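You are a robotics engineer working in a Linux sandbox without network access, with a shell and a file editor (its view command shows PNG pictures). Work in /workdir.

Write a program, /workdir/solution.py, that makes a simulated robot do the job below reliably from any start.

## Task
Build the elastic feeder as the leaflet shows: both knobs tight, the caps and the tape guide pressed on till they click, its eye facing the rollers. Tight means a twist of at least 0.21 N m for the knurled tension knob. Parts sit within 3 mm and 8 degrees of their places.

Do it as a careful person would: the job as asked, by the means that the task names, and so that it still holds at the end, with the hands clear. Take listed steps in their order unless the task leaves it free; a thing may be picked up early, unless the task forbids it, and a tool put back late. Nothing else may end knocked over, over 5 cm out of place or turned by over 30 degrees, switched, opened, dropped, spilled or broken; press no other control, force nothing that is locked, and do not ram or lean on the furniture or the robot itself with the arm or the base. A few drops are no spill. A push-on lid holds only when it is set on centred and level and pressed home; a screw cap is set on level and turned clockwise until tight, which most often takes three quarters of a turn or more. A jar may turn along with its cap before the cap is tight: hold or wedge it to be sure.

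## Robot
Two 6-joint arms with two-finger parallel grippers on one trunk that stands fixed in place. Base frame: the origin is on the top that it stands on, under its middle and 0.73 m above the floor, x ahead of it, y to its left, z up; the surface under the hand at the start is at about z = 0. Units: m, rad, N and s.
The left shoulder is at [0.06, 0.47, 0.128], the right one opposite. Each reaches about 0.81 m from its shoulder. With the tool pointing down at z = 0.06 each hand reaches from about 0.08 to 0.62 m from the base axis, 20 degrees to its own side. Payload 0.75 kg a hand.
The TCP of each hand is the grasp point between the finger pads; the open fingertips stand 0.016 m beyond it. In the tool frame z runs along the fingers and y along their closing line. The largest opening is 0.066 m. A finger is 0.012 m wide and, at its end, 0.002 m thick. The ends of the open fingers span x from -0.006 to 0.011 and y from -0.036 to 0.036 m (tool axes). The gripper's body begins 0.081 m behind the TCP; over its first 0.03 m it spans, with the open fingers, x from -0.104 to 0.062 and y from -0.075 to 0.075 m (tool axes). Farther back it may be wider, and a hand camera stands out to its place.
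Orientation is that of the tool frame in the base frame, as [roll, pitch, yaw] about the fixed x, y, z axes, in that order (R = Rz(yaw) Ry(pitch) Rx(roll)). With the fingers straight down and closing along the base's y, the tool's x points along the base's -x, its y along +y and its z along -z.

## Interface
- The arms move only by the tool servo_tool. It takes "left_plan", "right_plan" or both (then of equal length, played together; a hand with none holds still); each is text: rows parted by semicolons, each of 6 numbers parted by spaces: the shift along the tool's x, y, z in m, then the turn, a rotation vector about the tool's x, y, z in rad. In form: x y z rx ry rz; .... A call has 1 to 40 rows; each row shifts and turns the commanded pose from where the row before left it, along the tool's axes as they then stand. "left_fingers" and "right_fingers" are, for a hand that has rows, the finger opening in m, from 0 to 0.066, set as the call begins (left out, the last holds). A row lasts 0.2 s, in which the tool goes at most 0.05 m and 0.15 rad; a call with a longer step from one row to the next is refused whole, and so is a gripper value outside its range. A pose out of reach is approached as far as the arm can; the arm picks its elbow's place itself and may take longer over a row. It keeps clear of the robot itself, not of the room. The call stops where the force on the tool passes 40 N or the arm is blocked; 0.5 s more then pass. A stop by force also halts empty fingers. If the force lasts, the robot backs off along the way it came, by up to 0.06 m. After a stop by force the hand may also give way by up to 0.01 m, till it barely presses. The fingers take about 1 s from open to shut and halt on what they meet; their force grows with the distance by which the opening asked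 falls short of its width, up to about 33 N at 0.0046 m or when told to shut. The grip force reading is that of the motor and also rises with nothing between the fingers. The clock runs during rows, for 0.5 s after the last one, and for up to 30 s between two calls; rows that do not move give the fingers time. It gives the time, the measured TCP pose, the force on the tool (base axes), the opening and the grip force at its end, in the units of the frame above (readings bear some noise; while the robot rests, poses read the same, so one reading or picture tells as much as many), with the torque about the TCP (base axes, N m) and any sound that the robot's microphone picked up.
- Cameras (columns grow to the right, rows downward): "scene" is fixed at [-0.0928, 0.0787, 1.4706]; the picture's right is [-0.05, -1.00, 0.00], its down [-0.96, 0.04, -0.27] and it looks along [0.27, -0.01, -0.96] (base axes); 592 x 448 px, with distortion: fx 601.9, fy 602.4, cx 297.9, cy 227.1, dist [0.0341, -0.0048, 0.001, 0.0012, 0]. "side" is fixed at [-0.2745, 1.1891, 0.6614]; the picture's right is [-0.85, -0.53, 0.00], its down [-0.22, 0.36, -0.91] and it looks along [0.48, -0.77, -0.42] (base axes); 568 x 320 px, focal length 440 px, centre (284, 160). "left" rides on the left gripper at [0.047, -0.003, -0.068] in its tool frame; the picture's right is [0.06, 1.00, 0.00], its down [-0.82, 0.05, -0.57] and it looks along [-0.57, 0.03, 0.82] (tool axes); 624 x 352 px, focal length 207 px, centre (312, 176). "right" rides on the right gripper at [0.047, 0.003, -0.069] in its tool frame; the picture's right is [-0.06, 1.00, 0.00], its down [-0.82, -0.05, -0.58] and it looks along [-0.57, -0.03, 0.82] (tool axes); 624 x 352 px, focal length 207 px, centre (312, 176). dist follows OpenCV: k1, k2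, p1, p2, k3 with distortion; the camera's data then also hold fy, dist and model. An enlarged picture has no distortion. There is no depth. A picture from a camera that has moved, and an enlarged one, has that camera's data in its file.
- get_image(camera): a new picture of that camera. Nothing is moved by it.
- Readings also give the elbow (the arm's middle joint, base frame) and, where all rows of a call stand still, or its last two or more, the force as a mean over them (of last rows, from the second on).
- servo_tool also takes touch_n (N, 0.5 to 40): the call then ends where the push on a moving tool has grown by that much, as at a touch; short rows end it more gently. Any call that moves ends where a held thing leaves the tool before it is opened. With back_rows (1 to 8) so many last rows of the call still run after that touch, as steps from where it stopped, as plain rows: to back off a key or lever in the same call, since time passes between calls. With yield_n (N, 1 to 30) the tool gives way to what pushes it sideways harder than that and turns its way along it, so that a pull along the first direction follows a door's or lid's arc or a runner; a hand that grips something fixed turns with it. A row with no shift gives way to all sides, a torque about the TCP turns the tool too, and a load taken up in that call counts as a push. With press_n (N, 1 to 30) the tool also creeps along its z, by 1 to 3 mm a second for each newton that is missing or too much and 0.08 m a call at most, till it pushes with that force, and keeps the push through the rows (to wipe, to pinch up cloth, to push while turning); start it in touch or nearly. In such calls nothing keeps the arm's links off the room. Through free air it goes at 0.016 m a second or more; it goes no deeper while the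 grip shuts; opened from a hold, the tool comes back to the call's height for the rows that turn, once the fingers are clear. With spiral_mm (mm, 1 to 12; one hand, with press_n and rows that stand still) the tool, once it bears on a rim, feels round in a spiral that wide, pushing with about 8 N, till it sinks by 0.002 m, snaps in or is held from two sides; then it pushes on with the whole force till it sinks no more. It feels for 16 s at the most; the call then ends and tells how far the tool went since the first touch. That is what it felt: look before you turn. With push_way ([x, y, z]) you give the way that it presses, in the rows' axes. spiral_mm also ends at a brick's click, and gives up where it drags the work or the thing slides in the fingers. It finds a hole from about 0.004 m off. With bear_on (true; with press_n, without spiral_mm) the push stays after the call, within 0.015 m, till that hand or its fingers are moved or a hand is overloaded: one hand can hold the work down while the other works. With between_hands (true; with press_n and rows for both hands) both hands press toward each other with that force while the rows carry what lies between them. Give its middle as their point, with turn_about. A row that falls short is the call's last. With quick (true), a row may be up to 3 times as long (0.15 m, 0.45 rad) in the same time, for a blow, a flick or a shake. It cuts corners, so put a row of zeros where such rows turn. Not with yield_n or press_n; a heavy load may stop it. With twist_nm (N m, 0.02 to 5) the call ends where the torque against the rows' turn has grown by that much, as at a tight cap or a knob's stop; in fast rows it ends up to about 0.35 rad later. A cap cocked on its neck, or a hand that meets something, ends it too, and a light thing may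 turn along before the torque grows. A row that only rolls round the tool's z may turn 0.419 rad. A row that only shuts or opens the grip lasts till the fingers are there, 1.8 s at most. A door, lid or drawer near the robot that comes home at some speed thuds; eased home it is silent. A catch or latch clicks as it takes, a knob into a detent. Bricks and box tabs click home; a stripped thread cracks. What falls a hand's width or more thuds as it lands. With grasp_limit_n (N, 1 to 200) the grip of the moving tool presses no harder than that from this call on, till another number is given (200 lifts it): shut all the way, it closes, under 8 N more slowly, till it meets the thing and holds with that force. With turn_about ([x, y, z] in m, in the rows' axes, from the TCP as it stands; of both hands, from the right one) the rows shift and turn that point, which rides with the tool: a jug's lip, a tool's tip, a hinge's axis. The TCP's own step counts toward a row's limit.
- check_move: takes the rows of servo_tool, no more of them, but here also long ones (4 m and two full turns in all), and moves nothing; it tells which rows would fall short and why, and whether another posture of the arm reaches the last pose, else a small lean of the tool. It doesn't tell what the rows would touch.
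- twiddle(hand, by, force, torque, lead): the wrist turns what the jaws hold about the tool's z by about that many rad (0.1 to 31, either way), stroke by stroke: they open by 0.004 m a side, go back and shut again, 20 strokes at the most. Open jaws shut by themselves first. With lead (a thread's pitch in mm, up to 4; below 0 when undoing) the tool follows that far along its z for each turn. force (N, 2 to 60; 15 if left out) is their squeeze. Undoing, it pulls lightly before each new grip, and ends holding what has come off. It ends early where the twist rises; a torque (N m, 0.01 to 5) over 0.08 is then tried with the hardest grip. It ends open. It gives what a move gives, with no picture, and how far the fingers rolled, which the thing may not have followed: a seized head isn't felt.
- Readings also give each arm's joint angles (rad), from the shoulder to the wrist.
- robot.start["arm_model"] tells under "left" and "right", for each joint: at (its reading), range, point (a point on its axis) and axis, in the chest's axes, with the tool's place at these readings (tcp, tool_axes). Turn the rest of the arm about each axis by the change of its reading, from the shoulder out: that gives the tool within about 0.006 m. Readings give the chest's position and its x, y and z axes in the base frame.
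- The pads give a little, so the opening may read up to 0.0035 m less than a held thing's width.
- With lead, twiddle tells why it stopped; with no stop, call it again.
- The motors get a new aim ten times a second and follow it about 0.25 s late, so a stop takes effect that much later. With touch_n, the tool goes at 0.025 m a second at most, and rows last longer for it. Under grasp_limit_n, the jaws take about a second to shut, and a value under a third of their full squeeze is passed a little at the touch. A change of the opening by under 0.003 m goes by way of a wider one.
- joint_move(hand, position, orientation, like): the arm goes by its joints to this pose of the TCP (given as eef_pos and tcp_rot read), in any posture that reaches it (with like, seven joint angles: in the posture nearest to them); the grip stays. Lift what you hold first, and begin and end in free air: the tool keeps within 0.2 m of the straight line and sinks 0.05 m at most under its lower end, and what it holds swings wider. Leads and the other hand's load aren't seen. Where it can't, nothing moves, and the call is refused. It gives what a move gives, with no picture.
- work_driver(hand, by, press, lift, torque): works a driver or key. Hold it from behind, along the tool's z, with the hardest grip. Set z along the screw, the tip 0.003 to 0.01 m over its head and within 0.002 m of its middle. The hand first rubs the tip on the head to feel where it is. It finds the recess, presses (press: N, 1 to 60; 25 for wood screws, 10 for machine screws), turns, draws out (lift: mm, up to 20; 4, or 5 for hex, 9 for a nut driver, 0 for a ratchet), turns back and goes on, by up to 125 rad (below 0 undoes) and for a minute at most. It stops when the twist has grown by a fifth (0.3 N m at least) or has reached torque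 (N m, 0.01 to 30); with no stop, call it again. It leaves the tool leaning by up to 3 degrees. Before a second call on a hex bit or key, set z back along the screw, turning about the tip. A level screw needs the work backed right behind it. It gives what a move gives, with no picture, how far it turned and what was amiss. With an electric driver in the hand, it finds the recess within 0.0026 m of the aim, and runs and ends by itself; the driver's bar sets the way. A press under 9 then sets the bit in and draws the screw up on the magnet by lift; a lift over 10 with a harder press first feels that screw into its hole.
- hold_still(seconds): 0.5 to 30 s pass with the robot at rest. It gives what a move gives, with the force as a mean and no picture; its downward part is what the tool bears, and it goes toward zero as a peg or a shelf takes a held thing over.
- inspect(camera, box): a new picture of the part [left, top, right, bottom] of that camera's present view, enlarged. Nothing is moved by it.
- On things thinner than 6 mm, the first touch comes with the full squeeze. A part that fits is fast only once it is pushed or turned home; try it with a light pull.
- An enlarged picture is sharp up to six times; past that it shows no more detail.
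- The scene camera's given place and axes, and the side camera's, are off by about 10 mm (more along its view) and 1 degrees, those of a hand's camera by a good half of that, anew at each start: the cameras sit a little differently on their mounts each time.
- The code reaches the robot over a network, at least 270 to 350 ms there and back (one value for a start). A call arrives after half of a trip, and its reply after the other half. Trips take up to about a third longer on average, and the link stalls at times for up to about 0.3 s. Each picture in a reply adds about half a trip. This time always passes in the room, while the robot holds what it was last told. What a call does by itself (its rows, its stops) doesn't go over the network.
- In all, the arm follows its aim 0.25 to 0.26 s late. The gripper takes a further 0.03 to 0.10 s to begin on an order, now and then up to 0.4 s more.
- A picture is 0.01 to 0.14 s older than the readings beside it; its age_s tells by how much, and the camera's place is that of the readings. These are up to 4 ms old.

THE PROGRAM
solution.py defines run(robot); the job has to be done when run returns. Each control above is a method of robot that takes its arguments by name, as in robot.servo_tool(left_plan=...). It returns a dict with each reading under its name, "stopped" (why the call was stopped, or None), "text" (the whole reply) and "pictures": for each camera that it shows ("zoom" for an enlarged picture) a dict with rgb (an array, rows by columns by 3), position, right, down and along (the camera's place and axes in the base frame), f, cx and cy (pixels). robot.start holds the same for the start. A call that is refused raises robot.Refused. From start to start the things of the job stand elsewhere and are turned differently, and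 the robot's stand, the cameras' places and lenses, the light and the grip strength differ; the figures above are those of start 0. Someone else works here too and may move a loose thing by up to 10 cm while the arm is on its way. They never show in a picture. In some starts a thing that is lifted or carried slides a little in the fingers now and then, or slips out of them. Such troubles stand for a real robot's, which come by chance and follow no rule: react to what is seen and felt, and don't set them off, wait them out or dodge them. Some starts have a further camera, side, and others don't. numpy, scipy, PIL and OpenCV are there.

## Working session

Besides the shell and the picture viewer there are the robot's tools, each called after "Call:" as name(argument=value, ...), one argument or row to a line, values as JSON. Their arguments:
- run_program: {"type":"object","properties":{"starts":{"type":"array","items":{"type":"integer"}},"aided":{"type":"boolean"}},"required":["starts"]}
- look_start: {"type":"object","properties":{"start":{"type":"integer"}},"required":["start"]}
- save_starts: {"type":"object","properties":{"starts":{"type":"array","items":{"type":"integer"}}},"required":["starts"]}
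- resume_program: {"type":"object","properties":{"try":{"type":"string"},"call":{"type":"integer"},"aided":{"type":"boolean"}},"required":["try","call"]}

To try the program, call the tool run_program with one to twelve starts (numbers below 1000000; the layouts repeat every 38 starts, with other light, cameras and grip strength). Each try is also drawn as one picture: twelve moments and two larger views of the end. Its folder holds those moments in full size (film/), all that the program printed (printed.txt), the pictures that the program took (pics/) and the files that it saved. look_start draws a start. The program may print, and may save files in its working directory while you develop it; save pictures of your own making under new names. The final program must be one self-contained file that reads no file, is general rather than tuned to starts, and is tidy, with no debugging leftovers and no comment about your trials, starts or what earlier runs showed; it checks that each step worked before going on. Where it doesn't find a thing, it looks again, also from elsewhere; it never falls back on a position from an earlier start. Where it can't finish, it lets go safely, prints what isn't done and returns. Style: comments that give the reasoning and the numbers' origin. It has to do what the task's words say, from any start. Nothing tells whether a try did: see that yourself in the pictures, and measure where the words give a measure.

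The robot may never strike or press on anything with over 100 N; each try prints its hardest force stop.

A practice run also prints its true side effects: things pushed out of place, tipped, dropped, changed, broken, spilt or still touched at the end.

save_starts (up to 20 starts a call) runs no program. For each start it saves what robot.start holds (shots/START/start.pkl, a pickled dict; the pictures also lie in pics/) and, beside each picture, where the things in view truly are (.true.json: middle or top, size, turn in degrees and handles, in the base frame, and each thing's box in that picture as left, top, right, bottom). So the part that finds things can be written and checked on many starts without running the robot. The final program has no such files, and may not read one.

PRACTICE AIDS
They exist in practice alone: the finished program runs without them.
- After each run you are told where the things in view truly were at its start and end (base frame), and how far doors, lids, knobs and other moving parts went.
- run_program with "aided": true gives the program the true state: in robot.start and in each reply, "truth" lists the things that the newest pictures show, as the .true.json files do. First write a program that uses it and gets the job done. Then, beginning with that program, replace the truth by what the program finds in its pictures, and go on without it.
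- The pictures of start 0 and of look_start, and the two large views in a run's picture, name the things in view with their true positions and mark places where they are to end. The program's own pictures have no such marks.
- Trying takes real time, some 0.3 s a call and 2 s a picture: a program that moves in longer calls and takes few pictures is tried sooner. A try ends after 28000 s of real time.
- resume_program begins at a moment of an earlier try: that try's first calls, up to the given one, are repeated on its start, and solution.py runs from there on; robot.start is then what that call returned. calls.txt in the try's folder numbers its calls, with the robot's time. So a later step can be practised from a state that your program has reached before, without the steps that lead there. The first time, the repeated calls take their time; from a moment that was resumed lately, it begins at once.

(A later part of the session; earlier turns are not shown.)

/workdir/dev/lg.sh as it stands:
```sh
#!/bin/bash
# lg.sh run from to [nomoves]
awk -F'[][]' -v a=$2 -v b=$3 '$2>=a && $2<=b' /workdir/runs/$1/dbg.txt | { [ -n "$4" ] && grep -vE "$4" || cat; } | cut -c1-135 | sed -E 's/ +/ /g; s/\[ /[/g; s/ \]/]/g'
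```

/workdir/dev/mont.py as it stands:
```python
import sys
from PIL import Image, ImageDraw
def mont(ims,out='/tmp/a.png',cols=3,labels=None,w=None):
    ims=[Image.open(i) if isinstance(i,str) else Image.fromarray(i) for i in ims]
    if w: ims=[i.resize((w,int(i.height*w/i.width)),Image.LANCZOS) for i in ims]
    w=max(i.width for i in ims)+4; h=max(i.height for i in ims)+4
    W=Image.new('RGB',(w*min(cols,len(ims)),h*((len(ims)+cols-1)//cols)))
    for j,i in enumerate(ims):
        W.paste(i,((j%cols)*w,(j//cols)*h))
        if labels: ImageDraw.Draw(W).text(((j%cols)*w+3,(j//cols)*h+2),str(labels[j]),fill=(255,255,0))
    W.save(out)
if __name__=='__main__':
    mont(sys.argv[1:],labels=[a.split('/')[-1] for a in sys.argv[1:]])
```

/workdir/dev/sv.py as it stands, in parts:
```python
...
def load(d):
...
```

Call:
run_program(
  starts=[5,6,7,8,9,11,15,18],
)

```text
start 5: the program ran to its end; ended at 2184 s after 1204 calls; force stops 0; side effects: none; picture: runs/020_start5/film.png
truly, at the start (base frame, m): feeder base middle [0.209, 0.108, 0.052], turned -10.0 degrees; brake pad middle [0.457, 0.229, 0.004], turned 176.0 degrees; spool plate middle [0.366, 0.341, 0.005], turned 32.0 degrees; black elastic spool middle [0.485, 0.444, 0.026], turned -47.0 degrees; spool collar middle [0.402, 0.1, 0.006], turned 93.0 degrees; brake pad middle [0.219, 0.387, 0.004], turned -179.0 degrees; spool plate middle [0.157, 0.294, 0.005], turned -132.0 degrees; white elastic spool middle [0.387, 0.513, 0.026], turned 76.0 degrees; spool collar middle [0.468, 0.123, 0.006], turned -6.0 degrees; small roller middle [0.459, -0.315, 0.015], turned -37.0 degrees; large roller middle [0.527, -0.204, 0.015], turned 155.0 degrees; small roller middle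 [0.138, -0.308, 0.015], turned 147.0 degrees; roller bridge middle [0.243, -0.026, 0.005], turned 80.0 degrees; knurled tension knob middle [0.161, -0.108, 0.008], turned 145.0 degrees; knurled tension knob middle [0.583, -0.16, 0.008], turned -110.0 degrees; pin cap middle [0.367, -0.024, 0.009], turned -58.0 degrees
truly, at the end (base frame, m): feeder base middle [0.209, 0.108, 0.052], turned -10.0 degrees; brake pad middle [0.115, 0.136, 0.017], turned 147.0 degrees; spool plate middle [0.115, 0.136, 0.025], turned -6.0 degrees; black elastic spool middle [0.114, 0.136, 0.056], turned -126.0 degrees; spool collar middle [0.115, 0.136, 0.088], turned 59.0 degrees; brake pad middle [0.194, 0.122, 0.017], turned 143.0 degrees; spool plate middle [0.194, 0.122, 0.025], turned -140.0 degrees; white elastic spool middle [0.194, 0.122, 0.056], turned 16.0 degrees; spool collar middle [0.193, 0.122, 0.088], turned 71.0 degrees; small roller middle [0.265, 0.055, 0.028], turned -106.0 degrees; large roller middle [0.273, 0.097, 0.028], turned -164.0 degrees; small roller middle [0.279, 0.138, 0.028], turned -82.0 degrees; roller bridge middle [0.273, 0.097, 0.048], turned -10.0 degrees; knurled tension knob middle [0.115, 0.136, 0.101], turned 71.0 degrees; knurled tension knob middle [0.194, 0.123, 0.101], turned -111.0 degrees; pin cap middle [0.279, 0.138, 0.061], turned -57.0 degrees
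The feeder is built.

start 6: the program ran to its end; ended at 2071 s after 1238 calls; force stops 0; side effects: none; picture: runs/020_start6/film.png
truly, at the start (base frame, m): feeder base middle [0.31, 0.022, 0.052], turned -87.0 degrees; brake pad middle [0.43, 0.117, 0.004], turned -117.0 degrees; spool plate middle [0.238, 0.438, 0.005], turned -86.0 degrees; black elastic spool middle [0.604, 0.329, 0.026], turned 111.0 degrees; spool collar middle [0.352, 0.34, 0.006], turned 127.0 degrees; brake pad middle [0.401, 0.219, 0.004], turned -171.0 degrees; spool plate middle [0.317, 0.448, 0.005], turned 7.0 degrees; white elastic spool middle [0.192, 0.227, 0.026], turned 98.0 degrees; spool collar middle [0.496, 0.364, 0.006], turned 105.0 degrees; small roller middle [0.182, -0.291, 0.015], turned -154.0 degrees; large roller middle [0.252, -0.364, 0.015], turned 78.0 degrees; small roller middle [0.49, -0.088, 0.015], turned 38.0 degrees; roller bridge middle [0.42, -0.394, 0.005], turned -66.0 degrees; knurled tension knob middle [0.29, -0.174, 0.008], turned 97.0 degrees; knurled tension knob middle [0.342, -0.246, 0.008], turned -142.0 degrees; pin cap middle [0.412, 0.015, 0.009], turned 69.0 degrees
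truly, at the end (base frame, m): feeder base middle [0.308, 0.023, 0.052], turned -87.0 degrees; brake pad middle [0.315, 0.121, 0.017], turned -123.0 degrees; spool plate middle [0.319, 0.041, 0.026], turned -136.0 degrees; black elastic spool middle [0.315, 0.122, 0.056], turned -56.0 degrees; spool collar middle [0.314, 0.122, 0.088], turned 99.0 degrees; brake pad middle [0.32, 0.041, 0.017], turned 166.0 degrees; spool plate middle [0.315, 0.121, 0.025], turned -40.0 degrees; white elastic spool middle [0.319, 0.041, 0.056], turned 0.0 degrees; spool collar middle [0.319, 0.041, 0.088], turned 56.0 degrees; small roller middle [0.354, -0.038, 0.028], turned -161.0 degrees; large roller middle [0.312, -0.041, 0.028], turned 91.0 degrees; small roller middle [0.271, -0.043, 0.028], turned -49.0 degrees; roller bridge middle [0.313, -0.04, 0.048], turned -87.0 degrees; knurled tension knob middle [0.29, -0.174, 0.008], turned 97.0 degrees; knurled tension knob middle [0.314, 0.121, 0.101], turned -142.0 degrees; pin cap middle [0.27, -0.044, 0.061], turned 50.0 degrees
Stopped because the knob won't take more twist. Not done: the knob on the outer spindle.

start 7: the program ran to its end; ended at 1658 s after 909 calls; force stops 0; side effects: none; picture: runs/020_start7/film.png
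truly, at the start (base frame, m): feeder base middle [0.234, 0.006, 0.052], turned -116.0 degrees; brake pad middle [0.425, 0.018, 0.004], turned 176.0 degrees; spool plate middle [0.545, 0.283, 0.005], turned 1.0 degrees; black elastic spool middle [0.398, 0.241, 0.026], turned -60.0 degrees; spool collar middle [0.407, 0.165, 0.006], turned 57.0 degrees; brake pad middle [0.405, 0.11, 0.004], turned -101.0 degrees; spool plate middle [0.367, 0.429, 0.005], turned -52.0 degrees; white elastic spool middle [0.246, 0.38, 0.026], turned -70.0 degrees; spool collar middle [0.426, 0.339, 0.006], turned 89.0 degrees; small roller middle [0.526, -0.38, 0.015], turned -158.0 degrees; large roller middle [0.435, -0.038, 0.015], turned -80.0 degrees; small roller middle [0.428, -0.421, 0.015], turned 5.0 degrees; roller bridge middle [0.397, -0.186, 0.005], turned -81.0 degrees; knurled tension knob middle [0.445, -0.36, 0.008], turned 15.0 degrees; knurled tension knob middle [0.396, -0.247, 0.008], turned 86.0 degrees; pin cap middle [0.19, -0.317, 0.009], turned 86.0 degrees
truly, at the end (base frame, m): feeder base middle [0.234, 0.006, 0.052], turned -116.0 degrees; brake pad middle [0.253, 0.016, 0.017], turned 157.0 degrees; spool plate middle [0.289, 0.088, 0.025], turned -45.0 degrees; black elastic spool middle [0.288, 0.088, 0.056], turned -86.0 degrees; spool collar middle [0.289, 0.088, 0.088], turned 40.0 degrees; brake pad middle [0.288, 0.088, 0.017], turned -122.0 degrees; spool plate middle [0.254, 0.016, 0.025], turned -118.0 degrees; white elastic spool middle [0.253, 0.016, 0.056], turned -126.0 degrees; spool collar middle [0.253, 0.016, 0.088], turned 42.0 degrees; small roller middle [0.169, -0.032, 0.028], turned -128.0 degrees; large roller middle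 [0.206, -0.051, 0.028], turned -16.0 degrees; small roller middle [0.244, -0.07, 0.028], turned 119.0 degrees; roller bridge middle [0.206, -0.051, 0.048], turned 64.0 degrees; knurled tension knob middle [0.253, 0.017, 0.101], turned 12.0 degrees; knurled tension knob middle [0.288, 0.088, 0.101], turned 77.0 degrees; pin cap middle [0.244, -0.07, 0.061], turned 99.0 degrees
The feeder is built.

start 8: the program ran to its end; ended at 1739 s after 991 calls; force stops 0; side effects: none; picture: runs/020_start8/film.png
truly, at the start (base frame, m): feeder base middle [0.225, 0.04, 0.052], turned -90.0 degrees; brake pad middle [0.283, 0.33, 0.004], turned -34.0 degrees; spool plate middle [0.279, 0.506, 0.005], turned -103.0 degrees; black elastic spool middle [0.183, 0.288, 0.026], turned 31.0 degrees; spool collar middle [0.352, -0.004, 0.006], turned -125.0 degrees; brake pad middle [0.263, 0.249, 0.004], turned 147.0 degrees; spool plate middle [0.432, 0.319, 0.005], turned 18.0 degrees; white elastic spool middle [0.192, 0.398, 0.026], turned -73.0 degrees; spool collar middle [0.335, 0.133, 0.006], turned 12.0 degrees; small roller middle [0.355, -0.379, 0.015], turned -129.0 degrees; large roller middle [0.351, 0.186, 0.015], turned 158.0 degrees; small roller middle [0.361, -0.326, 0.015], turned -50.0 degrees; roller bridge middle [0.325, -0.158, 0.005], turned -97.0 degrees; knurled tension knob middle [0.397, -0.259, 0.008], turned 98.0 degrees; knurled tension knob middle [0.375, -0.1, 0.008], turned 35.0 degrees; pin cap middle [0.255, -0.454, 0.009], turned 86.0 degrees
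truly, at the end (base frame, m): feeder base middle [0.225, 0.041, 0.052], turned -90.0 degrees; spool plate middle [0.236, 0.139, 0.025], turned -173.0 degrees; black elastic spool middle [0.237, 0.139, 0.056], turned 31.0 degrees; spool collar middle [0.237, 0.058, 0.088], turned -136.0 degrees; brake pad middle [0.237, 0.138, 0.017], turned 136.0 degrees; spool plate middle [0.237, 0.058, 0.025], turned 62.0 degrees; white elastic spool middle [0.237, 0.059, 0.056], turned -112.0 degrees; spool collar middle [0.237, 0.139, 0.088], turned 2.0 degrees; small roller middle [0.267, -0.023, 0.028], turned -108.0 degrees; large roller middle [0.225, -0.024, 0.028], turned 156.0 degrees; small roller middle [0.183, -0.023, 0.028], turned -1.0 degrees; roller bridge middle [0.225, -0.024, 0.048], turned -90.0 degrees; knurled tension knob middle [0.236, 0.139, 0.101], turned 92.0 degrees; knurled tension knob middle [0.237, 0.059, 0.101], turned -85.0 degrees; pin cap middle [0.267, -0.023, 0.061], turned 146.0 degrees; pin cap middle [0.183, -0.023, 0.061], turned 169.0 degrees
The feeder is built.

start 9: the program ran to its end; ended at 4993 s after 2124 calls; force stops 0; side effects: none; picture: runs/020_start9/film.png
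truly, at the start (base frame, m): feeder base middle [0.202, 0.147, 0.052], turned 78.0 degrees; brake pad middle [0.42, 0.28, 0.004], turned 176.0 degrees; spool plate middle [0.398, 0.513, 0.005], turned 78.0 degrees; black elastic spool middle [0.214, 0.557, 0.026], turned -87.0 degrees; spool collar middle [0.416, -0.035, 0.006], turned -64.0 degrees; brake pad middle [0.408, 0.07, 0.004], turned -60.0 degrees; spool plate middle [0.432, 0.387, 0.005], turned 63.0 degrees; white elastic spool middle [0.23, 0.427, 0.026], turned -16.0 degrees; spool collar middle [0.329, 0.32, 0.006], turned 179.0 degrees; small roller middle [0.474, -0.176, 0.015], turned -77.0 degrees; large roller middle [0.36, -0.068, 0.015], turned 11.0 degrees; small roller middle [0.333, -0.129, 0.015], turned 40.0 degrees; roller bridge middle [0.191, -0.053, 0.005], turned 104.0 degrees; knurled tension knob middle [0.444, -0.376, 0.008], turned 47.0 degrees; knurled tension knob middle [0.242, -0.27, 0.008], turned 127.0 degrees; pin cap middle [0.479, -0.235, 0.009], turned -121.0 degrees
truly, at the end (base frame, m): feeder base middle [0.202, 0.147, 0.052], turned 78.0 degrees; brake pad middle [0.42, 0.28, 0.004], turned 176.0 degrees; spool plate middle [0.398, 0.513, 0.005], turned 78.0 degrees; black elastic spool middle [0.214, 0.557, 0.026], turned -87.0 degrees; spool collar middle [0.361, -0.007, 0.006], turned -62.0 degrees; brake pad middle [0.408, 0.07, 0.004], turned -60.0 degrees; spool plate middle [0.432, 0.387, 0.005], turned 63.0 degrees; white elastic spool middle [0.23, 0.427, 0.026], turned -16.0 degrees; spool collar middle [0.329, 0.32, 0.006], turned 179.0 degrees; small roller middle [0.327, 0.014, 0.012], turned -115.0 degrees; large roller middle [0.215,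 0.209, 0.028], turned 31.0 degrees; small roller middle [0.256, 0.201, 0.028], turned 125.0 degrees; roller bridge middle [0.191, -0.053, 0.005], turned 104.0 degrees; knurled tension knob middle [0.444, -0.376, 0.008], turned 47.0 degrees; knurled tension knob middle [0.242, -0.27, 0.008], turned 127.0 degrees; pin cap middle [0.479, -0.235, 0.009], turned -121.0 degrees
Stopped because the small roller has gone. Not done: the small roller on the back pin.

start 11: the program ran to its end; ended at 901 s after 551 calls; force stops 0; side effects: none; picture: runs/020_start11/film.png
truly, at the start (base frame, m): feeder base middle [0.275, -0.06, 0.052], turned -90.0 degrees; brake pad middle [0.397, 0.036, 0.004], turned -81.0 degrees; spool plate middle [0.383, 0.241, 0.005], turned 14.0 degrees; black elastic spool middle [0.076, 0.334, 0.026], turned -11.0 degrees; spool collar middle [0.379, -0.115, 0.006], turned -132.0 degrees; brake pad middle [0.117, 0.208, 0.004], turned -6.0 degrees; spool plate middle [0.377, 0.139, 0.005], turned 24.0 degrees; white elastic spool middle [0.237, 0.153, 0.026], turned 80.0 degrees; spool collar middle [0.179, 0.332, 0.006], turned -75.0 degrees; small roller middle [0.322, -0.424, 0.015], turned -33.0 degrees; large roller middle [0.619, -0.361, 0.015], turned 115.0 degrees; small roller middle [0.198, -0.326, 0.015], turned -84.0 degrees; roller bridge middle [0.468, -0.322, 0.005], turned 63.0 degrees; knurled tension knob middle [0.378, -0.179, 0.008], turned -177.0 degrees; knurled tension knob middle [0.408, -0.25, 0.008], turned 25.0 degrees; pin cap middle [0.129, -0.126, 0.009], turned 75.0 degrees
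truly, at the end (base frame, m): feeder base middle [0.275, -0.06, 0.052], turned -90.0 degrees; brake pad middle [0.288, -0.042, 0.017], turned -101.0 degrees; spool plate middle [0.287, -0.041, 0.026], turned -5.0 degrees; black elastic spool middle [0.076, 0.334, 0.026], turned -11.0 degrees; spool collar middle [0.379, -0.115, 0.006], turned -132.0 degrees; brake pad middle [0.287, 0.038, 0.017], turned 15.0 degrees; spool plate middle [0.287, 0.037, 0.026], turned 15.0 degrees; white elastic spool middle [0.237, 0.153, 0.026], turned 80.0 degrees; spool collar middle [0.179, 0.332, 0.006], turned -75.0 degrees; small roller middle [0.233, -0.123, 0.028], turned 7.0 degrees; large roller middle [0.275, -0.125, 0.028], turned -134.0 degrees; small roller middle [0.317, -0.123, 0.028], turned -94.0 degrees; roller bridge middle [0.276, -0.124, 0.048], turned 90.0 degrees; knurled tension knob middle [0.378, -0.179, 0.008], turned -177.0 degrees; knurled tension knob middle [0.408, -0.25, 0.008], turned 25.0 degrees; pin cap middle [0.317, -0.124, 0.061], turned 42.0 degrees
Stopped because things lie otherwise than planned. Not done: the black spool on the outer spindle.

start 15: the program ran to its end; ended at 2516 s after 1636 calls; force stops 0; side effects: none; picture: runs/020_start15/film.png
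truly, at the start (base frame, m): feeder base middle [0.209, 0.186, 0.052], turned -17.0 degrees; brake pad middle [0.187, 0.326, 0.004], turned -21.0 degrees; spool plate middle [0.443, 0.249, 0.005], turned 62.0 degrees; black elastic spool middle [0.443, 0.468, 0.026], turned -170.0 degrees; spool collar middle [0.336, 0.35, 0.006], turned -65.0 degrees; brake pad middle [0.426, 0.153, 0.004], turned 2.0 degrees; spool plate middle [0.222, 0.405, 0.005], turned -36.0 degrees; white elastic spool middle [0.33, 0.467, 0.026], turned 23.0 degrees; spool collar middle [0.414, 0.401, 0.006], turned 133.0 degrees; small roller middle [0.471, -0.118, 0.015], turned 110.0 degrees; large roller middle [0.407, -0.096, 0.015], turned 107.0 degrees; small roller middle [0.348, -0.219, 0.015], turned 176.0 degrees; roller bridge middle [0.435, -0.322, 0.005], turned 128.0 degrees; knurled tension knob middle [0.314, -0.136, 0.008], turned -84.0 degrees; knurled tension knob middle [0.45, -0.197, 0.008], turned -54.0 degrees; pin cap middle [0.267, 0.004, 0.009], turned 74.0 degrees
truly, at the end (base frame, m): feeder base middle [0.209, 0.186, 0.052], turned -17.0 degrees; brake pad middle [0.196, 0.203, 0.017], turned -37.0 degrees; spool plate middle [0.119, 0.226, 0.025], turned 24.0 degrees; black elastic spool middle [0.119, 0.226, 0.056], turned 105.0 degrees; spool collar middle [0.119, 0.226, 0.088], turned -114.0 degrees; brake pad middle [0.119, 0.226, 0.017], turned -33.0 degrees; spool plate middle [0.196, 0.202, 0.025], turned -74.0 degrees; white elastic spool middle [0.195, 0.203, 0.056], turned -34.0 degrees; spool collar middle [0.195, 0.203, 0.088], turned 72.0 degrees; small roller middle [0.259, 0.127, 0.028], turned -120.0 degrees; large roller middle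 [0.27, 0.167, 0.028], turned 101.0 degrees; small roller middle [0.283, 0.208, 0.028], turned 178.0 degrees; roller bridge middle [0.271, 0.168, 0.048], turned 163.0 degrees; knurled tension knob middle [0.196, 0.203, 0.101], turned -106.0 degrees; knurled tension knob middle [0.119, 0.226, 0.101], turned -83.0 degrees; pin cap middle [0.258, 0.127, 0.061], turned 88.0 degrees
Stopped because the knob won't take more twist. Not done: the knob on the inner spindle.

start 18: the program ran to its end; ended at 1239 s after 839 calls; force stops 0; side effects: none; picture: runs/020_start18/film.png
truly, at the start (base frame, m): feeder base middle [0.42, -0.003, 0.052], turned -99.0 degrees; brake pad middle [0.267, 0.349, 0.004], turned -134.0 degrees; spool plate middle [0.236, 0.016, 0.005], turned -74.0 degrees; black elastic spool middle [0.535, 0.265, 0.026], turned 89.0 degrees; spool collar middle [0.617, 0.309, 0.006], turned 92.0 degrees; brake pad middle [0.371, 0.398, 0.004], turned -21.0 degrees; spool plate middle [0.322, 0.205, 0.005], turned -175.0 degrees; white elastic spool middle [0.129, 0.017, 0.026], turned 44.0 degrees; spool collar middle [0.155, 0.301, 0.006], turned -171.0 degrees; small roller middle [0.417, -0.388, 0.015], turned 52.0 degrees; large roller middle [0.271, -0.227, 0.015], turned -59.0 degrees; small roller middle [0.557, -0.282, 0.015], turned -2.0 degrees; roller bridge middle [0.189, -0.36, 0.005], turned -7.0 degrees; knurled tension knob middle [0.337, -0.264, 0.008], turned -63.0 degrees; knurled tension knob middle [0.445, -0.204, 0.008], turned 16.0 degrees; pin cap middle [0.277, -0.133, 0.009], turned -110.0 degrees
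truly, at the end (base frame, m): feeder base middle [0.42, -0.003, 0.052], turned -99.0 degrees; brake pad middle [0.447, 0.092, 0.017], turned -144.0 degrees; spool plate middle [0.447, 0.093, 0.026], turned -55.0 degrees; black elastic spool middle [0.448, 0.093, 0.056], turned 9.0 degrees; spool collar middle [0.435, 0.014, 0.088], turned 55.0 degrees; brake pad middle [0.436, 0.013, 0.017], turned -101.0 degrees; spool plate middle [0.435, 0.014, 0.026], turned 166.0 degrees; white elastic spool middle [0.435, 0.014, 0.056], turned 95.0 degrees; spool collar middle [0.447, 0.093, 0.088], turned -148.0 degrees; small roller middle [0.369, -0.059, 0.028], turned 85.0 degrees; large roller middle [0.41, -0.066, 0.028], turned -77.0 degrees; small roller middle [0.452, -0.072, 0.028], turned -140.0 degrees; roller bridge middle [0.411, -0.066, 0.048], turned -98.0 degrees; knurled tension knob middle [0.505, 0.037, 0.011], turned 26.0 degrees; knurled tension knob middle [0.451, 0.092, 0.111], turned 61.0 degrees; pin cap middle [0.369, -0.06, 0.061], turned -107.0 degrees
Stopped because no hand can take the knob. Not done: the knob on the outer spindle.
```

```bash
cd /workdir; for s in 5 6 7 8 9 11 15 18; do echo "== $s: $(grep -c BLOCKED runs/020_start$s/dbg.txt) blocked of $(grep -c entered runs/020_start$s/dbg.txt)"; grep -E "SETBACK|REFUSED|UNFIN|FAILED|real" runs/020_start$s/dbg.txt | cut -c1-110 | awk '{n=$1; $1=""; if($0==p){c++} else {if(p)print f,p,(c>1?"x" c:""); p=$0;c=1;f=n}} END{print f,p}'; done
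```

```text
== 5: 2 blocked of 18
[95]  SETBACK the large roller has gone 
[277]  SETBACK the cap on the front pin hasn't clicked 
[347]  SETBACK the base isn't where it was x3
[835]  SETBACK the fingers missed the knob 
[1204]  real 3179 cpu 118
== 6: 1 blocked of 17
[66]  measure small roller FAILED 0.04 
[66]  SETBACK the small roller isn't where it was seen 
[298]  SETBACK things lie otherwise than planned 
[531]  SETBACK this spool isn't the white one x11
[850]  SETBACK the knob won't take more twist x11
[1230]  UNFINISHED the knob won't take more twist 
[1238]  real 3449 cpu 126
== 7: 2 blocked of 18
[213]  measure bridge FAILED 0.13 
[213]  SETBACK the bridge isn't where it was seen 
[310]  SETBACK things lie otherwise than planned x2
[909]  real 2541 cpu 117
== 8: 2 blocked of 18
[430]  SETBACK the plate slipped out 
[789]  SETBACK the knob won't take more twist x2
[991]  real 2763 cpu 94
== 9: 3 blocked of 5
[101]  SETBACK the small roller won't go onto the pin 
[214]  SETBACK the small roller has gone x3
[791]  measure small roller FAILED 0.08 
[791]  SETBACK the small roller isn't where it was seen 
[985]  SETBACK the small roller has gone x3
[1535]  measure small roller FAILED 0.21 
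[1535]  SETBACK the small roller isn't where it was seen 
[1719]  SETBACK the small roller has gone 
[1906]  measure small roller FAILED 0.23 
[1906]  SETBACK the small roller isn't where it was seen 
[2117]  SETBACK the small roller has gone 
[2117]  UNFINISHED the small roller has gone 
[2124]  real 3626 cpu 693
== 11: 1 blocked of 12
[455]  SETBACK the left arm was held up: stopped (left hand): the arm was blocked (hand on the robot's body); t 
[465]  REFUSED joint_move it found no way there; nothing moved 
[466]  SETBACK the left arm was held up: a pose was out of reach 
[474]  REFUSED joint_move it found no way there; nothing moved 
[475]  SETBACK the left arm was held up: a pose was out of reach 
[481]  SETBACK things lie otherwise than planned 
[484]  REFUSED joint_move it found no way there; nothing moved 
[485]  SETBACK the left arm was held up: a pose was out of reach 
[496]  REFUSED joint_move it found no way there; nothing moved 
[497]  SETBACK the left arm was held up: a pose was out of reach 
[503]  SETBACK things lie otherwise than planned 
[513]  SETBACK the left arm was held up: stopped (left hand): the arm was blocked (hand on the robot's body); t 
[523]  REFUSED joint_move it found no way there; nothing moved 
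[524]  SETBACK the left arm was held up: a pose was out of reach 
[531]  SETBACK things lie otherwise than planned 
[534]  REFUSED joint_move it found no way there; nothing moved x2
[539]  SETBACK the left arm was held up: a pose was out of reach 
[545]  SETBACK things lie otherwise than planned 
[545]  UNFINISHED things lie otherwise than planned 
[551]  real 817 cpu 77
== 15: 4 blocked of 20
[125]  SETBACK the small roller won't go onto the pin 
[381]  SETBACK things lie otherwise than planned 
[567]  measure spool FAILED 0.07 
[567]  SETBACK the spool isn't where it was seen 
[880]  SETBACK the knob won't take more twist x17
[1629]  UNFINISHED the knob won't take more twist 
[1636]  real 4209 cpu 120
== 18: 3 blocked of 20
[287]  SETBACK things lie otherwise than planned 
[538]  SETBACK the black spool on the outer spindle isn't down 
[732]  SETBACK the knob on the outer spindle isn't down 
[743]  SETBACK the knob isn't on its pin 
[795]  SETBACK the knob on the outer spindle isn't down 
[806]  SETBACK the knob isn't on its pin 
[820]  SETBACK no hand can take the knob x6
[835]  UNFINISHED no hand can take the knob 
[839]  real 1247 cpu 119
```

```bash
cd /workdir; dev/lg.sh 020_start6 815 905 "base |  \. " | head -70; echo; grep -n "turned" runs/020_start15/dbg.txt | head -20
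```

```text
[818] stroke yaw -3.05 twist 0.034 0.000
[819] stroke yaw -5.85 twist 0.024 0.000
[820] stroke yaw -8.33 twist 0.070 0.000
[821] turned 37.52 False
[827] stroke yaw -3.05 twist 0.039 0.000
[828] stroke yaw -3.80 twist 0.167 0.000
[832] stroke yaw -3.88 twist 0.058 0.119
[833] stroke yaw -3.96 twist 0.253 0.000
[837] stroke yaw -4.04 twist 0.107 0.179
[841] stroke yaw -4.12 twist 0.098 0.172
[845] stroke yaw -4.20 twist 0.165 0.228
[849] stroke yaw -4.28 twist 0.149 0.211
[850] SETBACK the knob won't take more twist
[856] on pin knob [-0. 0.4 -0.2] yaw -0.0 0.5
[865] stroke yaw -3.05 twist 0.085 0.111
[866] stroke yaw -3.09 twist 0.141 0.000
[870] stroke yaw -3.17 twist 0.181 0.239
[874] stroke yaw -3.25 twist 0.176 0.240
[878] stroke yaw -3.33 twist 0.215 0.242
[882] stroke yaw -3.41 twist 0.080 0.116
[883] SETBACK the knob won't take more twist
[889] on pin knob [0. 0.6 -0.3] yaw 0.0 0.51
[898] stroke yaw -3.05 twist 0.080 0.115
[899] stroke yaw -3.11 twist 0.171 0.000
[903] stroke yaw -3.19 twist 0.098 0.129
[904] stroke yaw -3.19 twist 0.108 0.000

908:[771] turned 5.52 False
921:[780] turned 11.04 False
937:[792] turned 16.56 False
950:[801] turned 22.08 False
966:[813] turned 27.60 False
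979:[822] turned 33.12 False
1014:[848] turned 38.67 False
1314:[1096] turned 0.74 True
1395:[1167] turned 5.52 False
1411:[1179] turned 11.04 False
1424:[1188] turned 16.56 False
1437:[1197] turned 22.08 False
1450:[1206] turned 27.60 False
1463:[1215] turned 33.12 False
1498:[1241] turned 38.62 False
```

```bash
cd /workdir; for s in 5 6 7 8 15; do echo "== $s"; grep -E "stroke|turned|SETBACK the knob|DONE the knob" runs/020_start$s/dbg.txt | awk '/stroke/{ if($6>0.12||$7>0) printf " %s:%s/%s", $4,$6,$7; next} /turned/{ if($3>33||$4=="True") printf " |T%s %s\n", $3,$4; next} {print " " $2}' | cut -c1-420 | head -14; done
```

```text
== 5
 |T33.12 False
 -3.55:0.144/0.000 -3.63:0.054/0.098 -3.69:0.185/0.000 -3.77:0.119/0.151 -3.85:0.164/0.181 -3.93:0.154/0.226 |T38.62 False
 1.49:0.099/0.116 1.38:0.289/0.000 1.30:0.144/0.185 1.22:0.191/0.271 1.14:0.151/0.265 1.06:0.235/0.311 0.98:0.285/0.374 |T39.21 True
 DONE
 |T33.12 False
 -3.34:0.129/0.000 -3.42:0.065/0.143 -3.50:0.150/0.195 -3.58:0.139/0.206 -3.66:0.205/0.263 -3.74:0.211/0.319 -3.82:0.235/0.325 |T38.68 False
 1.67:0.218/0.235 1.59:0.269/0.323 1.51:0.261/0.330 1.43:0.276/0.372 |T39.00 True
 DONE
== 6
 |T37.52 False
 -3.80:0.167/0.000 -3.88:0.058/0.119 -3.96:0.253/0.000 -4.04:0.107/0.179 -4.12:0.098/0.172 -4.20:0.165/0.228 -4.28:0.149/0.211 SETBACK
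 -3.05:0.085/0.111 -3.09:0.141/0.000 -3.17:0.181/0.239 -3.25:0.176/0.240 -3.33:0.215/0.242 -3.41:0.080/0.116 SETBACK
 -3.05:0.080/0.115 -3.11:0.171/0.000 -3.19:0.098/0.129 -3.27:0.167/0.252 -3.35:0.164/0.220 -3.43:0.133/0.142 -3.51:0.124/0.149 SETBACK
 -3.17:0.163/0.000 -3.25:0.111/0.147 -3.33:0.159/0.207 -3.41:0.183/0.242 -3.49:0.157/0.194 -3.57:0.102/0.150 SETBACK
 2.36:0.184/0.228 2.28:0.135/0.133 2.20:0.004/0.109 2.15:0.207/0.000 2.04:0.440/0.000 1.96:0.022/0.089 1.89:0.265/0.000 1.81:0.233/0.258 1.73:0.040/0.069 SETBACK
 2.36:0.144/0.200 2.28:0.127/0.000 2.04:0.224/0.000 1.96:0.052/0.064 1.83:0.204/0.000 1.75:0.199/0.251 1.67:0.073/0.096 SETBACK
 1.49:0.166/0.205 1.41:0.193/0.252 1.33:0.206/0.242 1.25:0.091/0.132 SETBACK
 1.14:0.006/0.080 1.03:0.232/0.000 0.95:0.194/0.185 0.87:0.247/0.259 0.79:0.208/0.261 0.71:0.265/0.318 0.63:0.208/0.246 SETBACK
 0.92:0.184/0.000 0.84:0.185/0.255 0.76:0.177/0.249 0.68:0.264/0.309 0.60:0.195/0.221 SETBACK
 0.62:0.106/0.158 0.42:0.224/0.000 0.34:0.189/0.202 0.26:0.208/0.250 0.18:0.186/0.260 0.10:0.269/0.297 0.02:0.272/0.314 -0.18:0.153/0.000 -0.26:0.151/0.191 -0.34:0.184/0.196 -0.42:0.059/0.105 -0.57:0.234/0.000 -0.65:0.100/0.161 -0.73:0.073/0.126 -0.70:0.201/0.000 -0.78:0.239/0.243 -0.97:0.123/0.000 SETBACK
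 0.62:0.123/0.146 0.54:0.124/0.000 0.29:0.131/0.000 0.21:0.221/0.227 0.13:0.205/0.241 0.05:0.205/0.242 -0.03:0.185/0.235 SETBACK
== 7
 |T33.12 False
 -7.46:0.230/0.000 -7.54:0.090/0.129 -7.61:0.247/0.000 -7.69:0.150/0.191 -7.77:0.160/0.219 -7.85:0.197/0.282 -7.93:0.206/0.306 -8.01:0.280/0.372 |T38.68 True
 DONE
 |T33.12 False
 -7.60:0.179/0.000 -7.68:0.096/0.141 -7.76:0.107/0.161 -7.84:0.136/0.227 -7.92:0.207/0.269 -8.00:0.205/0.297 -8.08:0.276/0.366 |T38.58 True
 DONE
== 8
 |T33.12 False
 -8.08:0.155/0.000 -8.16:0.011/0.072 -8.20:0.198/0.000 -8.28:0.081/0.166 -8.36:0.119/0.159 -8.44:0.134/0.217 -8.52:0.158/0.261 |T38.68 False
 -3.05:0.141/0.225 -3.13:0.146/0.177 -3.21:0.124/0.184 -3.29:0.171/0.254 SETBACK
 -3.05:0.207/0.258 -3.13:0.159/0.234 -3.21:0.096/0.141 -3.29:0.162/0.235 SETBACK
 2.89:0.298/0.359 2.81:0.298/0.394 |T0.16 True
 DONE
 |T37.52 False
 -3.93:0.206/0.000 -4.01:0.077/0.112 -4.04:0.225/0.000 -4.12:0.110/0.167 -4.20:0.136/0.216 -4.28:0.208/0.273 -4.36:0.203/0.259 -4.44:0.321/0.383 |T38.81 True
 DONE
== 15
 |T33.12 False
 -3.41:0.140/0.000 -3.49:0.038/0.101 -3.57:0.187/0.000 -3.65:0.097/0.168 -3.73:0.183/0.194 -3.81:0.172/0.243 |T38.67 False
 1.67:0.123/0.000 1.47:0.256/0.000 1.39:0.190/0.250 1.31:0.194/0.266 1.23:0.215/0.262 1.15:0.191/0.241 SETBACK
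 1.67:0.113/0.164 1.59:0.149/0.170 1.51:0.078/0.100 1.38:0.267/0.000 1.30:0.097/0.170 1.22:0.227/0.273 1.14:0.234/0.288 1.06:0.205/0.237 0.98:0.183/0.183 SETBACK
 1.67:0.206/0.239 1.59:0.221/0.287 1.51:0.219/0.223 1.43:0.154/0.209 SETBACK
 0.79:0.149/0.171 0.71:0.235/0.255 0.63:0.201/0.253 0.55:0.249/0.264 0.47:0.085/0.159 SETBACK
 0.62:0.233/0.220 0.54:0.218/0.246 0.46:0.091/0.217 0.38:0.185/0.214 SETBACK
 0.44:0.106/0.153 0.36:0.087/0.151 0.20:0.254/0.000 0.12:0.188/0.212 0.04:0.251/0.287 -0.04:0.191/0.250 -0.12:0.091/0.132 SETBACK
 -0.08:0.102/0.162 -0.16:0.160/0.168 -0.34:0.245/0.000 -0.42:0.159/0.204 -0.50:0.212/0.261 -0.58:0.209/0.294 -0.66:0.281/0.311 -0.74:0.217/0.292 |T0.74 True
 DONE
 |T33.12 False
 -3.10:0.155/0.000 -3.18:0.016/0.074 -3.34:0.163/0.000 -3.42:0.054/0.130 -3.50:0.164/0.162 -3.58:0.133/0.172 |T38.62 False
 1.69:0.322/0.000 1.61:0.160/0.238 1.53:0.186/0.261 1.45:0.199/0.252 1.37:0.221/0.256 SETBACK
 1.84:0.145/0.180 1.76:0.115/0.155 1.68:0.126/0.000 1.47:0.175/0.000 1.39:0.147/0.217 1.31:0.174/0.237 1.23:0.132/0.204 1.15:0.130/0.163 SETBACK
```

```bash
cd /workdir; cat dev/ld.py; python - <<'E'
import pickle,numpy as np
np.set_printoptions(precision=3,suppress=True,linewidth=200)
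L=pickle.load(open('runs/020_start6/log.pkl','rb'))
for i in range(826,851):
    n,k,r=L['calls'][i]
    if n!='servo_tool': print(i+1,n); continue
    s='left' if 'left_plan' in k else 'right'
    print(i+1,s[0],len(k[s+'_plan'].split(';')),k[s+'_plan'].split(';')[0],'T',np.array(r[s+'_torque']),'q',np.array(r[s+'_joint angles'])[-3:],'w',r[s+'_grip_width'],r[s+'_finger_force'],r['stopped'] and r['stopped'][:40], [x for x in r if 'mean' in x])
print(r['text'])
print(L['calls'][838][2]['text'])
E
```

```text
import sys,pickle,glob,os; sys.path.insert(0,'/workdir/dev'); sys.path.insert(0,'/workdir')
os.environ.setdefault("OPENBLAS_NUM_THREADS","1")
import numpy as np, cv2
cv2.setNumThreads(1)
import ctypes; _l=ctypes.CDLL("libc.so.6"); _l.mallopt(-3,1<<25); _l.mallopt(-1,1<<30)
from PIL import Image
from mont import mont
np.set_printoptions(precision=4,suppress=True,linewidth=200)
def src(*names):
    g={}
    exec(''.join(open(f).read() for f in sorted(glob.glob('/workdir/src/*.py')) if not names or os.path.basename(f)[0] in names),g); return g
class Run:
    def __init__(s,d):
        s.d=d if os.path.isdir(d) else glob.glob('/workdir/runs/'+d)[0]; L=pickle.load(open(s.d+'/log.pkl','rb')); s.start,s.calls,s.keep=L['start'],L['calls'],L['keep']
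        s.files={}
        fs=[f for f in sorted(glob.glob(s.d+'/pics/*.png'),key=lambda f:int(os.path.basename(f).split('_')[0])) if int(os.path.basename(f).split('_')[0])>0]
        idx=[i+1 for i,c in enumerate(s.calls) if isinstance(c[2],dict) and c[2].get('pictures')]
        fs=fs[len(fs)-len(idx):]
        s.files=dict(zip(idx,fs))
    def data(s,n):
        d=dict(list(s.calls[n-1][2]['pictures'].values())[0]); d['rgb']=np.array(Image.open(s.files[n]).convert('RGB')); return d
827 l 3 -0.000060 -0.000238 0.002042 0.000085 0.000019 0.079895 T [0.09 0.13 0.03] q [0.058 1.281 2.606] w 0.0285 22.1 None ['left_mean force', 'right_mean force']
828 l 37 0.000000 0.000000 0.000000 0.000000 0.000000 0.080000 T [-0.11 -0.06 -0.16] q [0.059 1.281 1.848] w 0.0283 21.7 stopped in row 10 (left hand): the torqu []
829 l 3 0.000895 0.001681 -0.000667 -0.003889 -0.009449 0.086044 T [ 0.02 -0.02  0.2 ] q [0.052 1.281 1.798] w 0.0283 22.2 None ['left_mean force', 'right_mean force']
830 l 1 0.000000 0.000000 0.000000 0.000000 0.000000 0.000000 T [-0.04  0.01  0.13] q [0.052 1.281 1.792] w 0.0283 22.1 None ['left_mean force', 'right_mean force']
831 l 1 0.000000 0.000000 0.000000 0.000000 0.000000 0.000000 T [-0.02 -0.01  0.09] q [0.052 1.281 1.791] w 0.0283 21.5 None ['left_mean force', 'right_mean force']
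832 l 1 0.000000 0.000000 0.000000 0.000000 0.000000 0.000000 T [-0.05 -0.01  0.06] q [0.052 1.283 1.789] w 0.0283 21.4 None ['left_mean force', 'right_mean force']
833 l 37 0.000000 0.000000 0.000000 0.000000 0.000000 0.080000 T [-0.08 -0.02 -0.25] q [0.051 1.283 1.693] w 0.0283 22.2 stopped in row 3 (left hand): the torque []
834 l 3 -0.001209 0.000193 -0.000626 -0.000376 0.006950 0.074136 T [0.08 0.03 0.27] q [0.063 1.283 1.649] w 0.0283 21.7 None ['left_mean force', 'right_mean force']
835 l 1 0.000000 0.000000 0.000000 0.000000 0.000000 0.000000 T [-0.05  0.04  0.19] q [0.063 1.283 1.644] w 0.0283 21.8 None ['left_mean force', 'right_mean force']
836 l 1 0.000000 0.000000 0.000000 0.000000 0.000000 0.000000 T [-0.03 -0.05  0.15] q [0.063 1.285 1.641] w 0.0283 22.3 None ['left_mean force', 'right_mean force']
837 l 1 0.000000 0.000000 0.000000 0.000000 0.000000 0.000000 T [-0.03 -0.03  0.11] q [0.063 1.285 1.639] w 0.0283 21.8 None ['left_mean force', 'right_mean force']
838 l 3 0.000000 0.000000 0.000000 0.000000 0.000000 0.080000 T [-0.15 -0.03  0.28] q [0.063 1.283 1.574] w 0.0284 22.0 None ['left_mean force', 'right_mean force']
839 l 1 0.000000 0.000000 0.000000 0.000000 0.000000 0.000000 T [-0.16 -0.03  0.21] q [0.063 1.283 1.569] w 0.0284 21.6 None ['left_mean force', 'right_mean force']
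840 l 1 0.000000 0.000000 0.000000 0.000000 0.000000 0.000000 T [-0.2  -0.06  0.13] q [0.063 1.283 1.566] w 0.0284 22.3 None ['left_mean force', 'right_mean force']
841 l 1 0.000000 0.000000 0.000000 0.000000 0.000000 0.000000 T [-0.19 -0.07  0.11] q [0.063 1.283 1.564] w 0.0284 21.9 None ['left_mean force', 'right_mean force']
842 l 3 0.000000 0.000000 0.000000 0.000000 0.000000 0.080000 T [0.18 0.11 0.31] q [0.063 1.283 1.503] w 0.0284 22.4 None ['left_mean force', 'right_mean force']
843 l 1 0.000000 0.000000 0.000000 0.000000 0.000000 0.000000 T [-0.12  0.04  0.27] q [0.063 1.283 1.496] w 0.0284 22.5 None ['left_mean force', 'right_mean force']
844 l 1 0.000000 0.000000 0.000000 0.000000 0.000000 0.000000 T [-0.17 -0.01  0.17] q [0.063 1.283 1.492] w 0.0284 22.5 None ['left_mean force', 'right_mean force']
845 l 1 0.000000 0.000000 0.000000 0.000000 0.000000 0.000000 T [0.04 0.08 0.16] q [0.063 1.283 1.491] w 0.0284 22.1 None ['left_mean force', 'right_mean force']
846 l 3 0.000000 0.000000 0.000000 0.000000 0.000000 0.080000 T [-0.05 -0.03  0.28] q [0.063 1.283 1.417] w 0.0284 21.6 None ['left_mean force', 'right_mean force']
847 l 1 0.000000 0.000000 0.000000 0.000000 0.000000 0.000000 T [0.11 0.07 0.22] q [0.063 1.283 1.414] w 0.0284 21.7 None ['left_mean force', 'right_mean force']
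848 l 1 0.000000 0.000000 0.000000 0.000000 0.000000 0.000000 T [0.15 0.09 0.18] q [0.063 1.281 1.41 ] w 0.0284 21.8 None ['left_mean force', 'right_mean force']
849 l 1 0.000000 0.000000 0.000000 0.000000 0.000000 0.000000 T [0.11 0.1  0.14] q [0.063 1.281 1.408] w 0.0284 22.6 None ['left_mean force', 'right_mean force']
850 l 5 0.000000 0.000000 0.000000 0.000000 0.000000 0.000000 T [-0.09 -0.06  0.05] q [0.061 1.283 1.389] w 0.0457 0.1 None ['left_mean force', 'right_mean force']
851 l 4 0.001417 -0.003101 -0.034087 0.048066 -0.008576 0.005056 T [-0.04 -0.02  0.  ] q [0.059 1.457 1.393] w 0.0457 0.1 None []
time: 1559.0
left_eef_pos: [0.3147, 0.1221, 0.1802]
left_tcp_rot: [-3.107, -0.054, -2.653]
left_force: [-0.9, 0.8, -1.6]
left_torque: [-0.04, -0.02, 0.0]
left_grip_width: 0.0457
left_finger_force: 0.1
left_joint angles: [0.911, 0.234, 0.0, 1.428, 0.059, 1.457, 1.393]
left_elbow: [0.1381, 0.369, 0.4053]
right_eef_pos: [0.3259, -0.4893, 0.3066]
right_tcp_rot: [3.063, 0.052, -3.125]
right_force: [0.4, 0.5, 0.8]
right_torque: [-0.03, 0.0, 0.02]
right_grip_width: 0.0462
right_finger_force: 0.0
right_joint angles: [-0.136, -0.302, 0.0, 1.627, 0.087, 1.778, -0.136]
right_elbow: [0.0255, -0.4682, 0.4318]
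left joints allow a turn about the tool's z of: [4.363, -1.571]
chest position: [0.0, -0.0, 0.1279]
chest axes: [[1.0, 0.0, 0.0], [0.0, 1.0, 0.0], [0.0, 0.0, 1.0]]
time: 1543.4
left_eef_pos: [0.3147, 0.1206, 0.1144]
left_tcp_rot: [-3.14, -0.06, -2.468]
left_force: [-0.4, -0.8, -0.8]
left_mean force: [-0.38, -0.54, -0.54]
left_torque: [-0.16, -0.03, 0.21]
left_grip_width: 0.0284
left_finger_force: 21.6
left_joint angles: [0.913, 0.293, 0.0, 1.562, 0.063, 1.283, 1.569]
left_elbow: [0.1505, 0.3539, 0.3968]
right_eef_pos: [0.3259, -0.4893, 0.3066]
right_tcp_rot: [3.063, 0.052, -3.125]
right_force: [-0.1, -0.4, 0.0]
right_mean force: [0.28, -0.31, 0.22]
right_torque: [-0.01, 0.01, 0.02]
right_grip_width: 0.0462
right_finger_force: 0.1
right_joint angles: [-0.136, -0.302, 0.0, 1.627, 0.087, 1.778, -0.136]
right_elbow: [0.0255, -0.4682, 0.4318]
left joints allow a turn about the tool's z of: [4.538, -1.396]
chest position: [0.0, -0.0, 0.1279]
chest axes: [[1.0, 0.0, 0.0], [0.0, 1.0, 0.0], [0.0, 0.0, 1.0]]
```

```bash
cd /workdir; python - <<'E'
import pickle,numpy as np,glob
for d in sorted(glob.glob('runs/017_*')+glob.glob('runs/020_*')+glob.glob('runs/019_*')):
    L=pickle.load(open(d+'/log.pkl','rb'))
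    out=[]
    for s in ('left','right'):
        f=[r[s+'_finger_force'] for n,k,r in L['calls'] if isinstance(r,dict) and r.get(s+'_finger_force',0)>8]
        out.append(np.median(f) if f else 0)
    # post-step twists
    tw=[]
    for n,k,r in L['calls']:
        if n=='servo_tool' and isinstance(r,dict) and not r['stopped']:
            s='left' if 'left_plan' in k else 'right'
            rows=np.array([[float(x) for x in row.split()] for row in k[s+'_plan'].split(';')])
            if len(rows)==3 and 0.06<rows[0,5]<0.1 and r[s+'_finger_force']>8 and r[s+'_torque'][2]>0.13: tw.append(r[s+'_torque'][2])
    print(d,out,' '.join('%d'%round(t*100) for t in tw)[:260])
E
```

```text
runs/017_start0 [np.float64(32.9), np.float64(33.0)] 23 28 32 34 28 29 30 30
runs/017_start1 [np.float64(33.0), np.float64(33.0)] 18 25 31 37 20 26 31 38
runs/017_start17 [np.float64(32.9), np.float64(32.9)] 22 22 26 30 39 24 31 29 40
runs/017_start2 [np.float64(20.9), np.float64(21.0)] 25 19 23 25 27 22 28 35 20 22 27 31 33 38
runs/017_start3 [np.float64(30.0), np.float64(29.9)] 26 28 32 36 23 22 26 34 35
runs/017_start4 [np.float64(31.0), np.float64(31.0)] 20 25 36 16 16 19 22 26 34 37
runs/019_start11 [0, np.float64(33.05)] 
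runs/019_start15 [0, np.float64(19.8)] 
runs/019_start18 [0, np.float64(33.1)] 
runs/019_start5 [0, np.float64(32.05)] 
runs/019_start6 [0, np.float64(22.05)] 
runs/019_start7 [0, np.float64(33.0)] 
runs/019_start8 [0, np.float64(33.0)] 
runs/019_start9 [np.float64(26.1), 0] 
runs/020_start11 [np.float64(32.9), np.float64(33.0)] 
runs/020_start15 [np.float64(20.0), np.float64(20.0)] 25 24 36 33 35 34 27 24 21 18 23 35 34 27 20 30 36 26 23 20 33 32 30 31 26 31 27 25 21 21 25 34 30 19 22 20 25 32 34 39 35 21 22 23 34 32 37 29 23 19 28 31 30 21 29 24 19 30 30 28 27 26 17 19 18 16 31 29 25 21 20 35 29 30 22 37 27 29 28 26 23 34 35 35 28 22 24
runs/020_start18 [np.float64(32.8), np.float64(33.0)] 
runs/020_start5 [np.float64(32.0), np.float64(31.9)] 15 20 26 33 14 30 36 36 43 50 25 27 33 40 43 47 30 40 42 50
runs/020_start6 [np.float64(22.0), np.float64(22.1)] 20 27 28 31 28 14 28 32 32 14 17 17 34 30 19 20 22 25 34 25 22 30 19 17 16 28 25 16 33 15 26 32 31 20 14 24 32 33 41 33 35 32 40 25 22 27 32 34 35 35 25 19 18 17 28 18 27 27 26 30
runs/020_start7 [np.float64(33.0), np.float64(33.0)] 21 29 27 39 41 51 18 23 30 36 42 47
runs/020_start8 [np.float64(33.0), np.float64(33.0)] 14 24 23 31 36 34 25 28 35 33 30 20 31 45 49 16 28 36 39 36 50
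runs/020_start9 [np.float64(26.0), np.float64(26.1)] 
```

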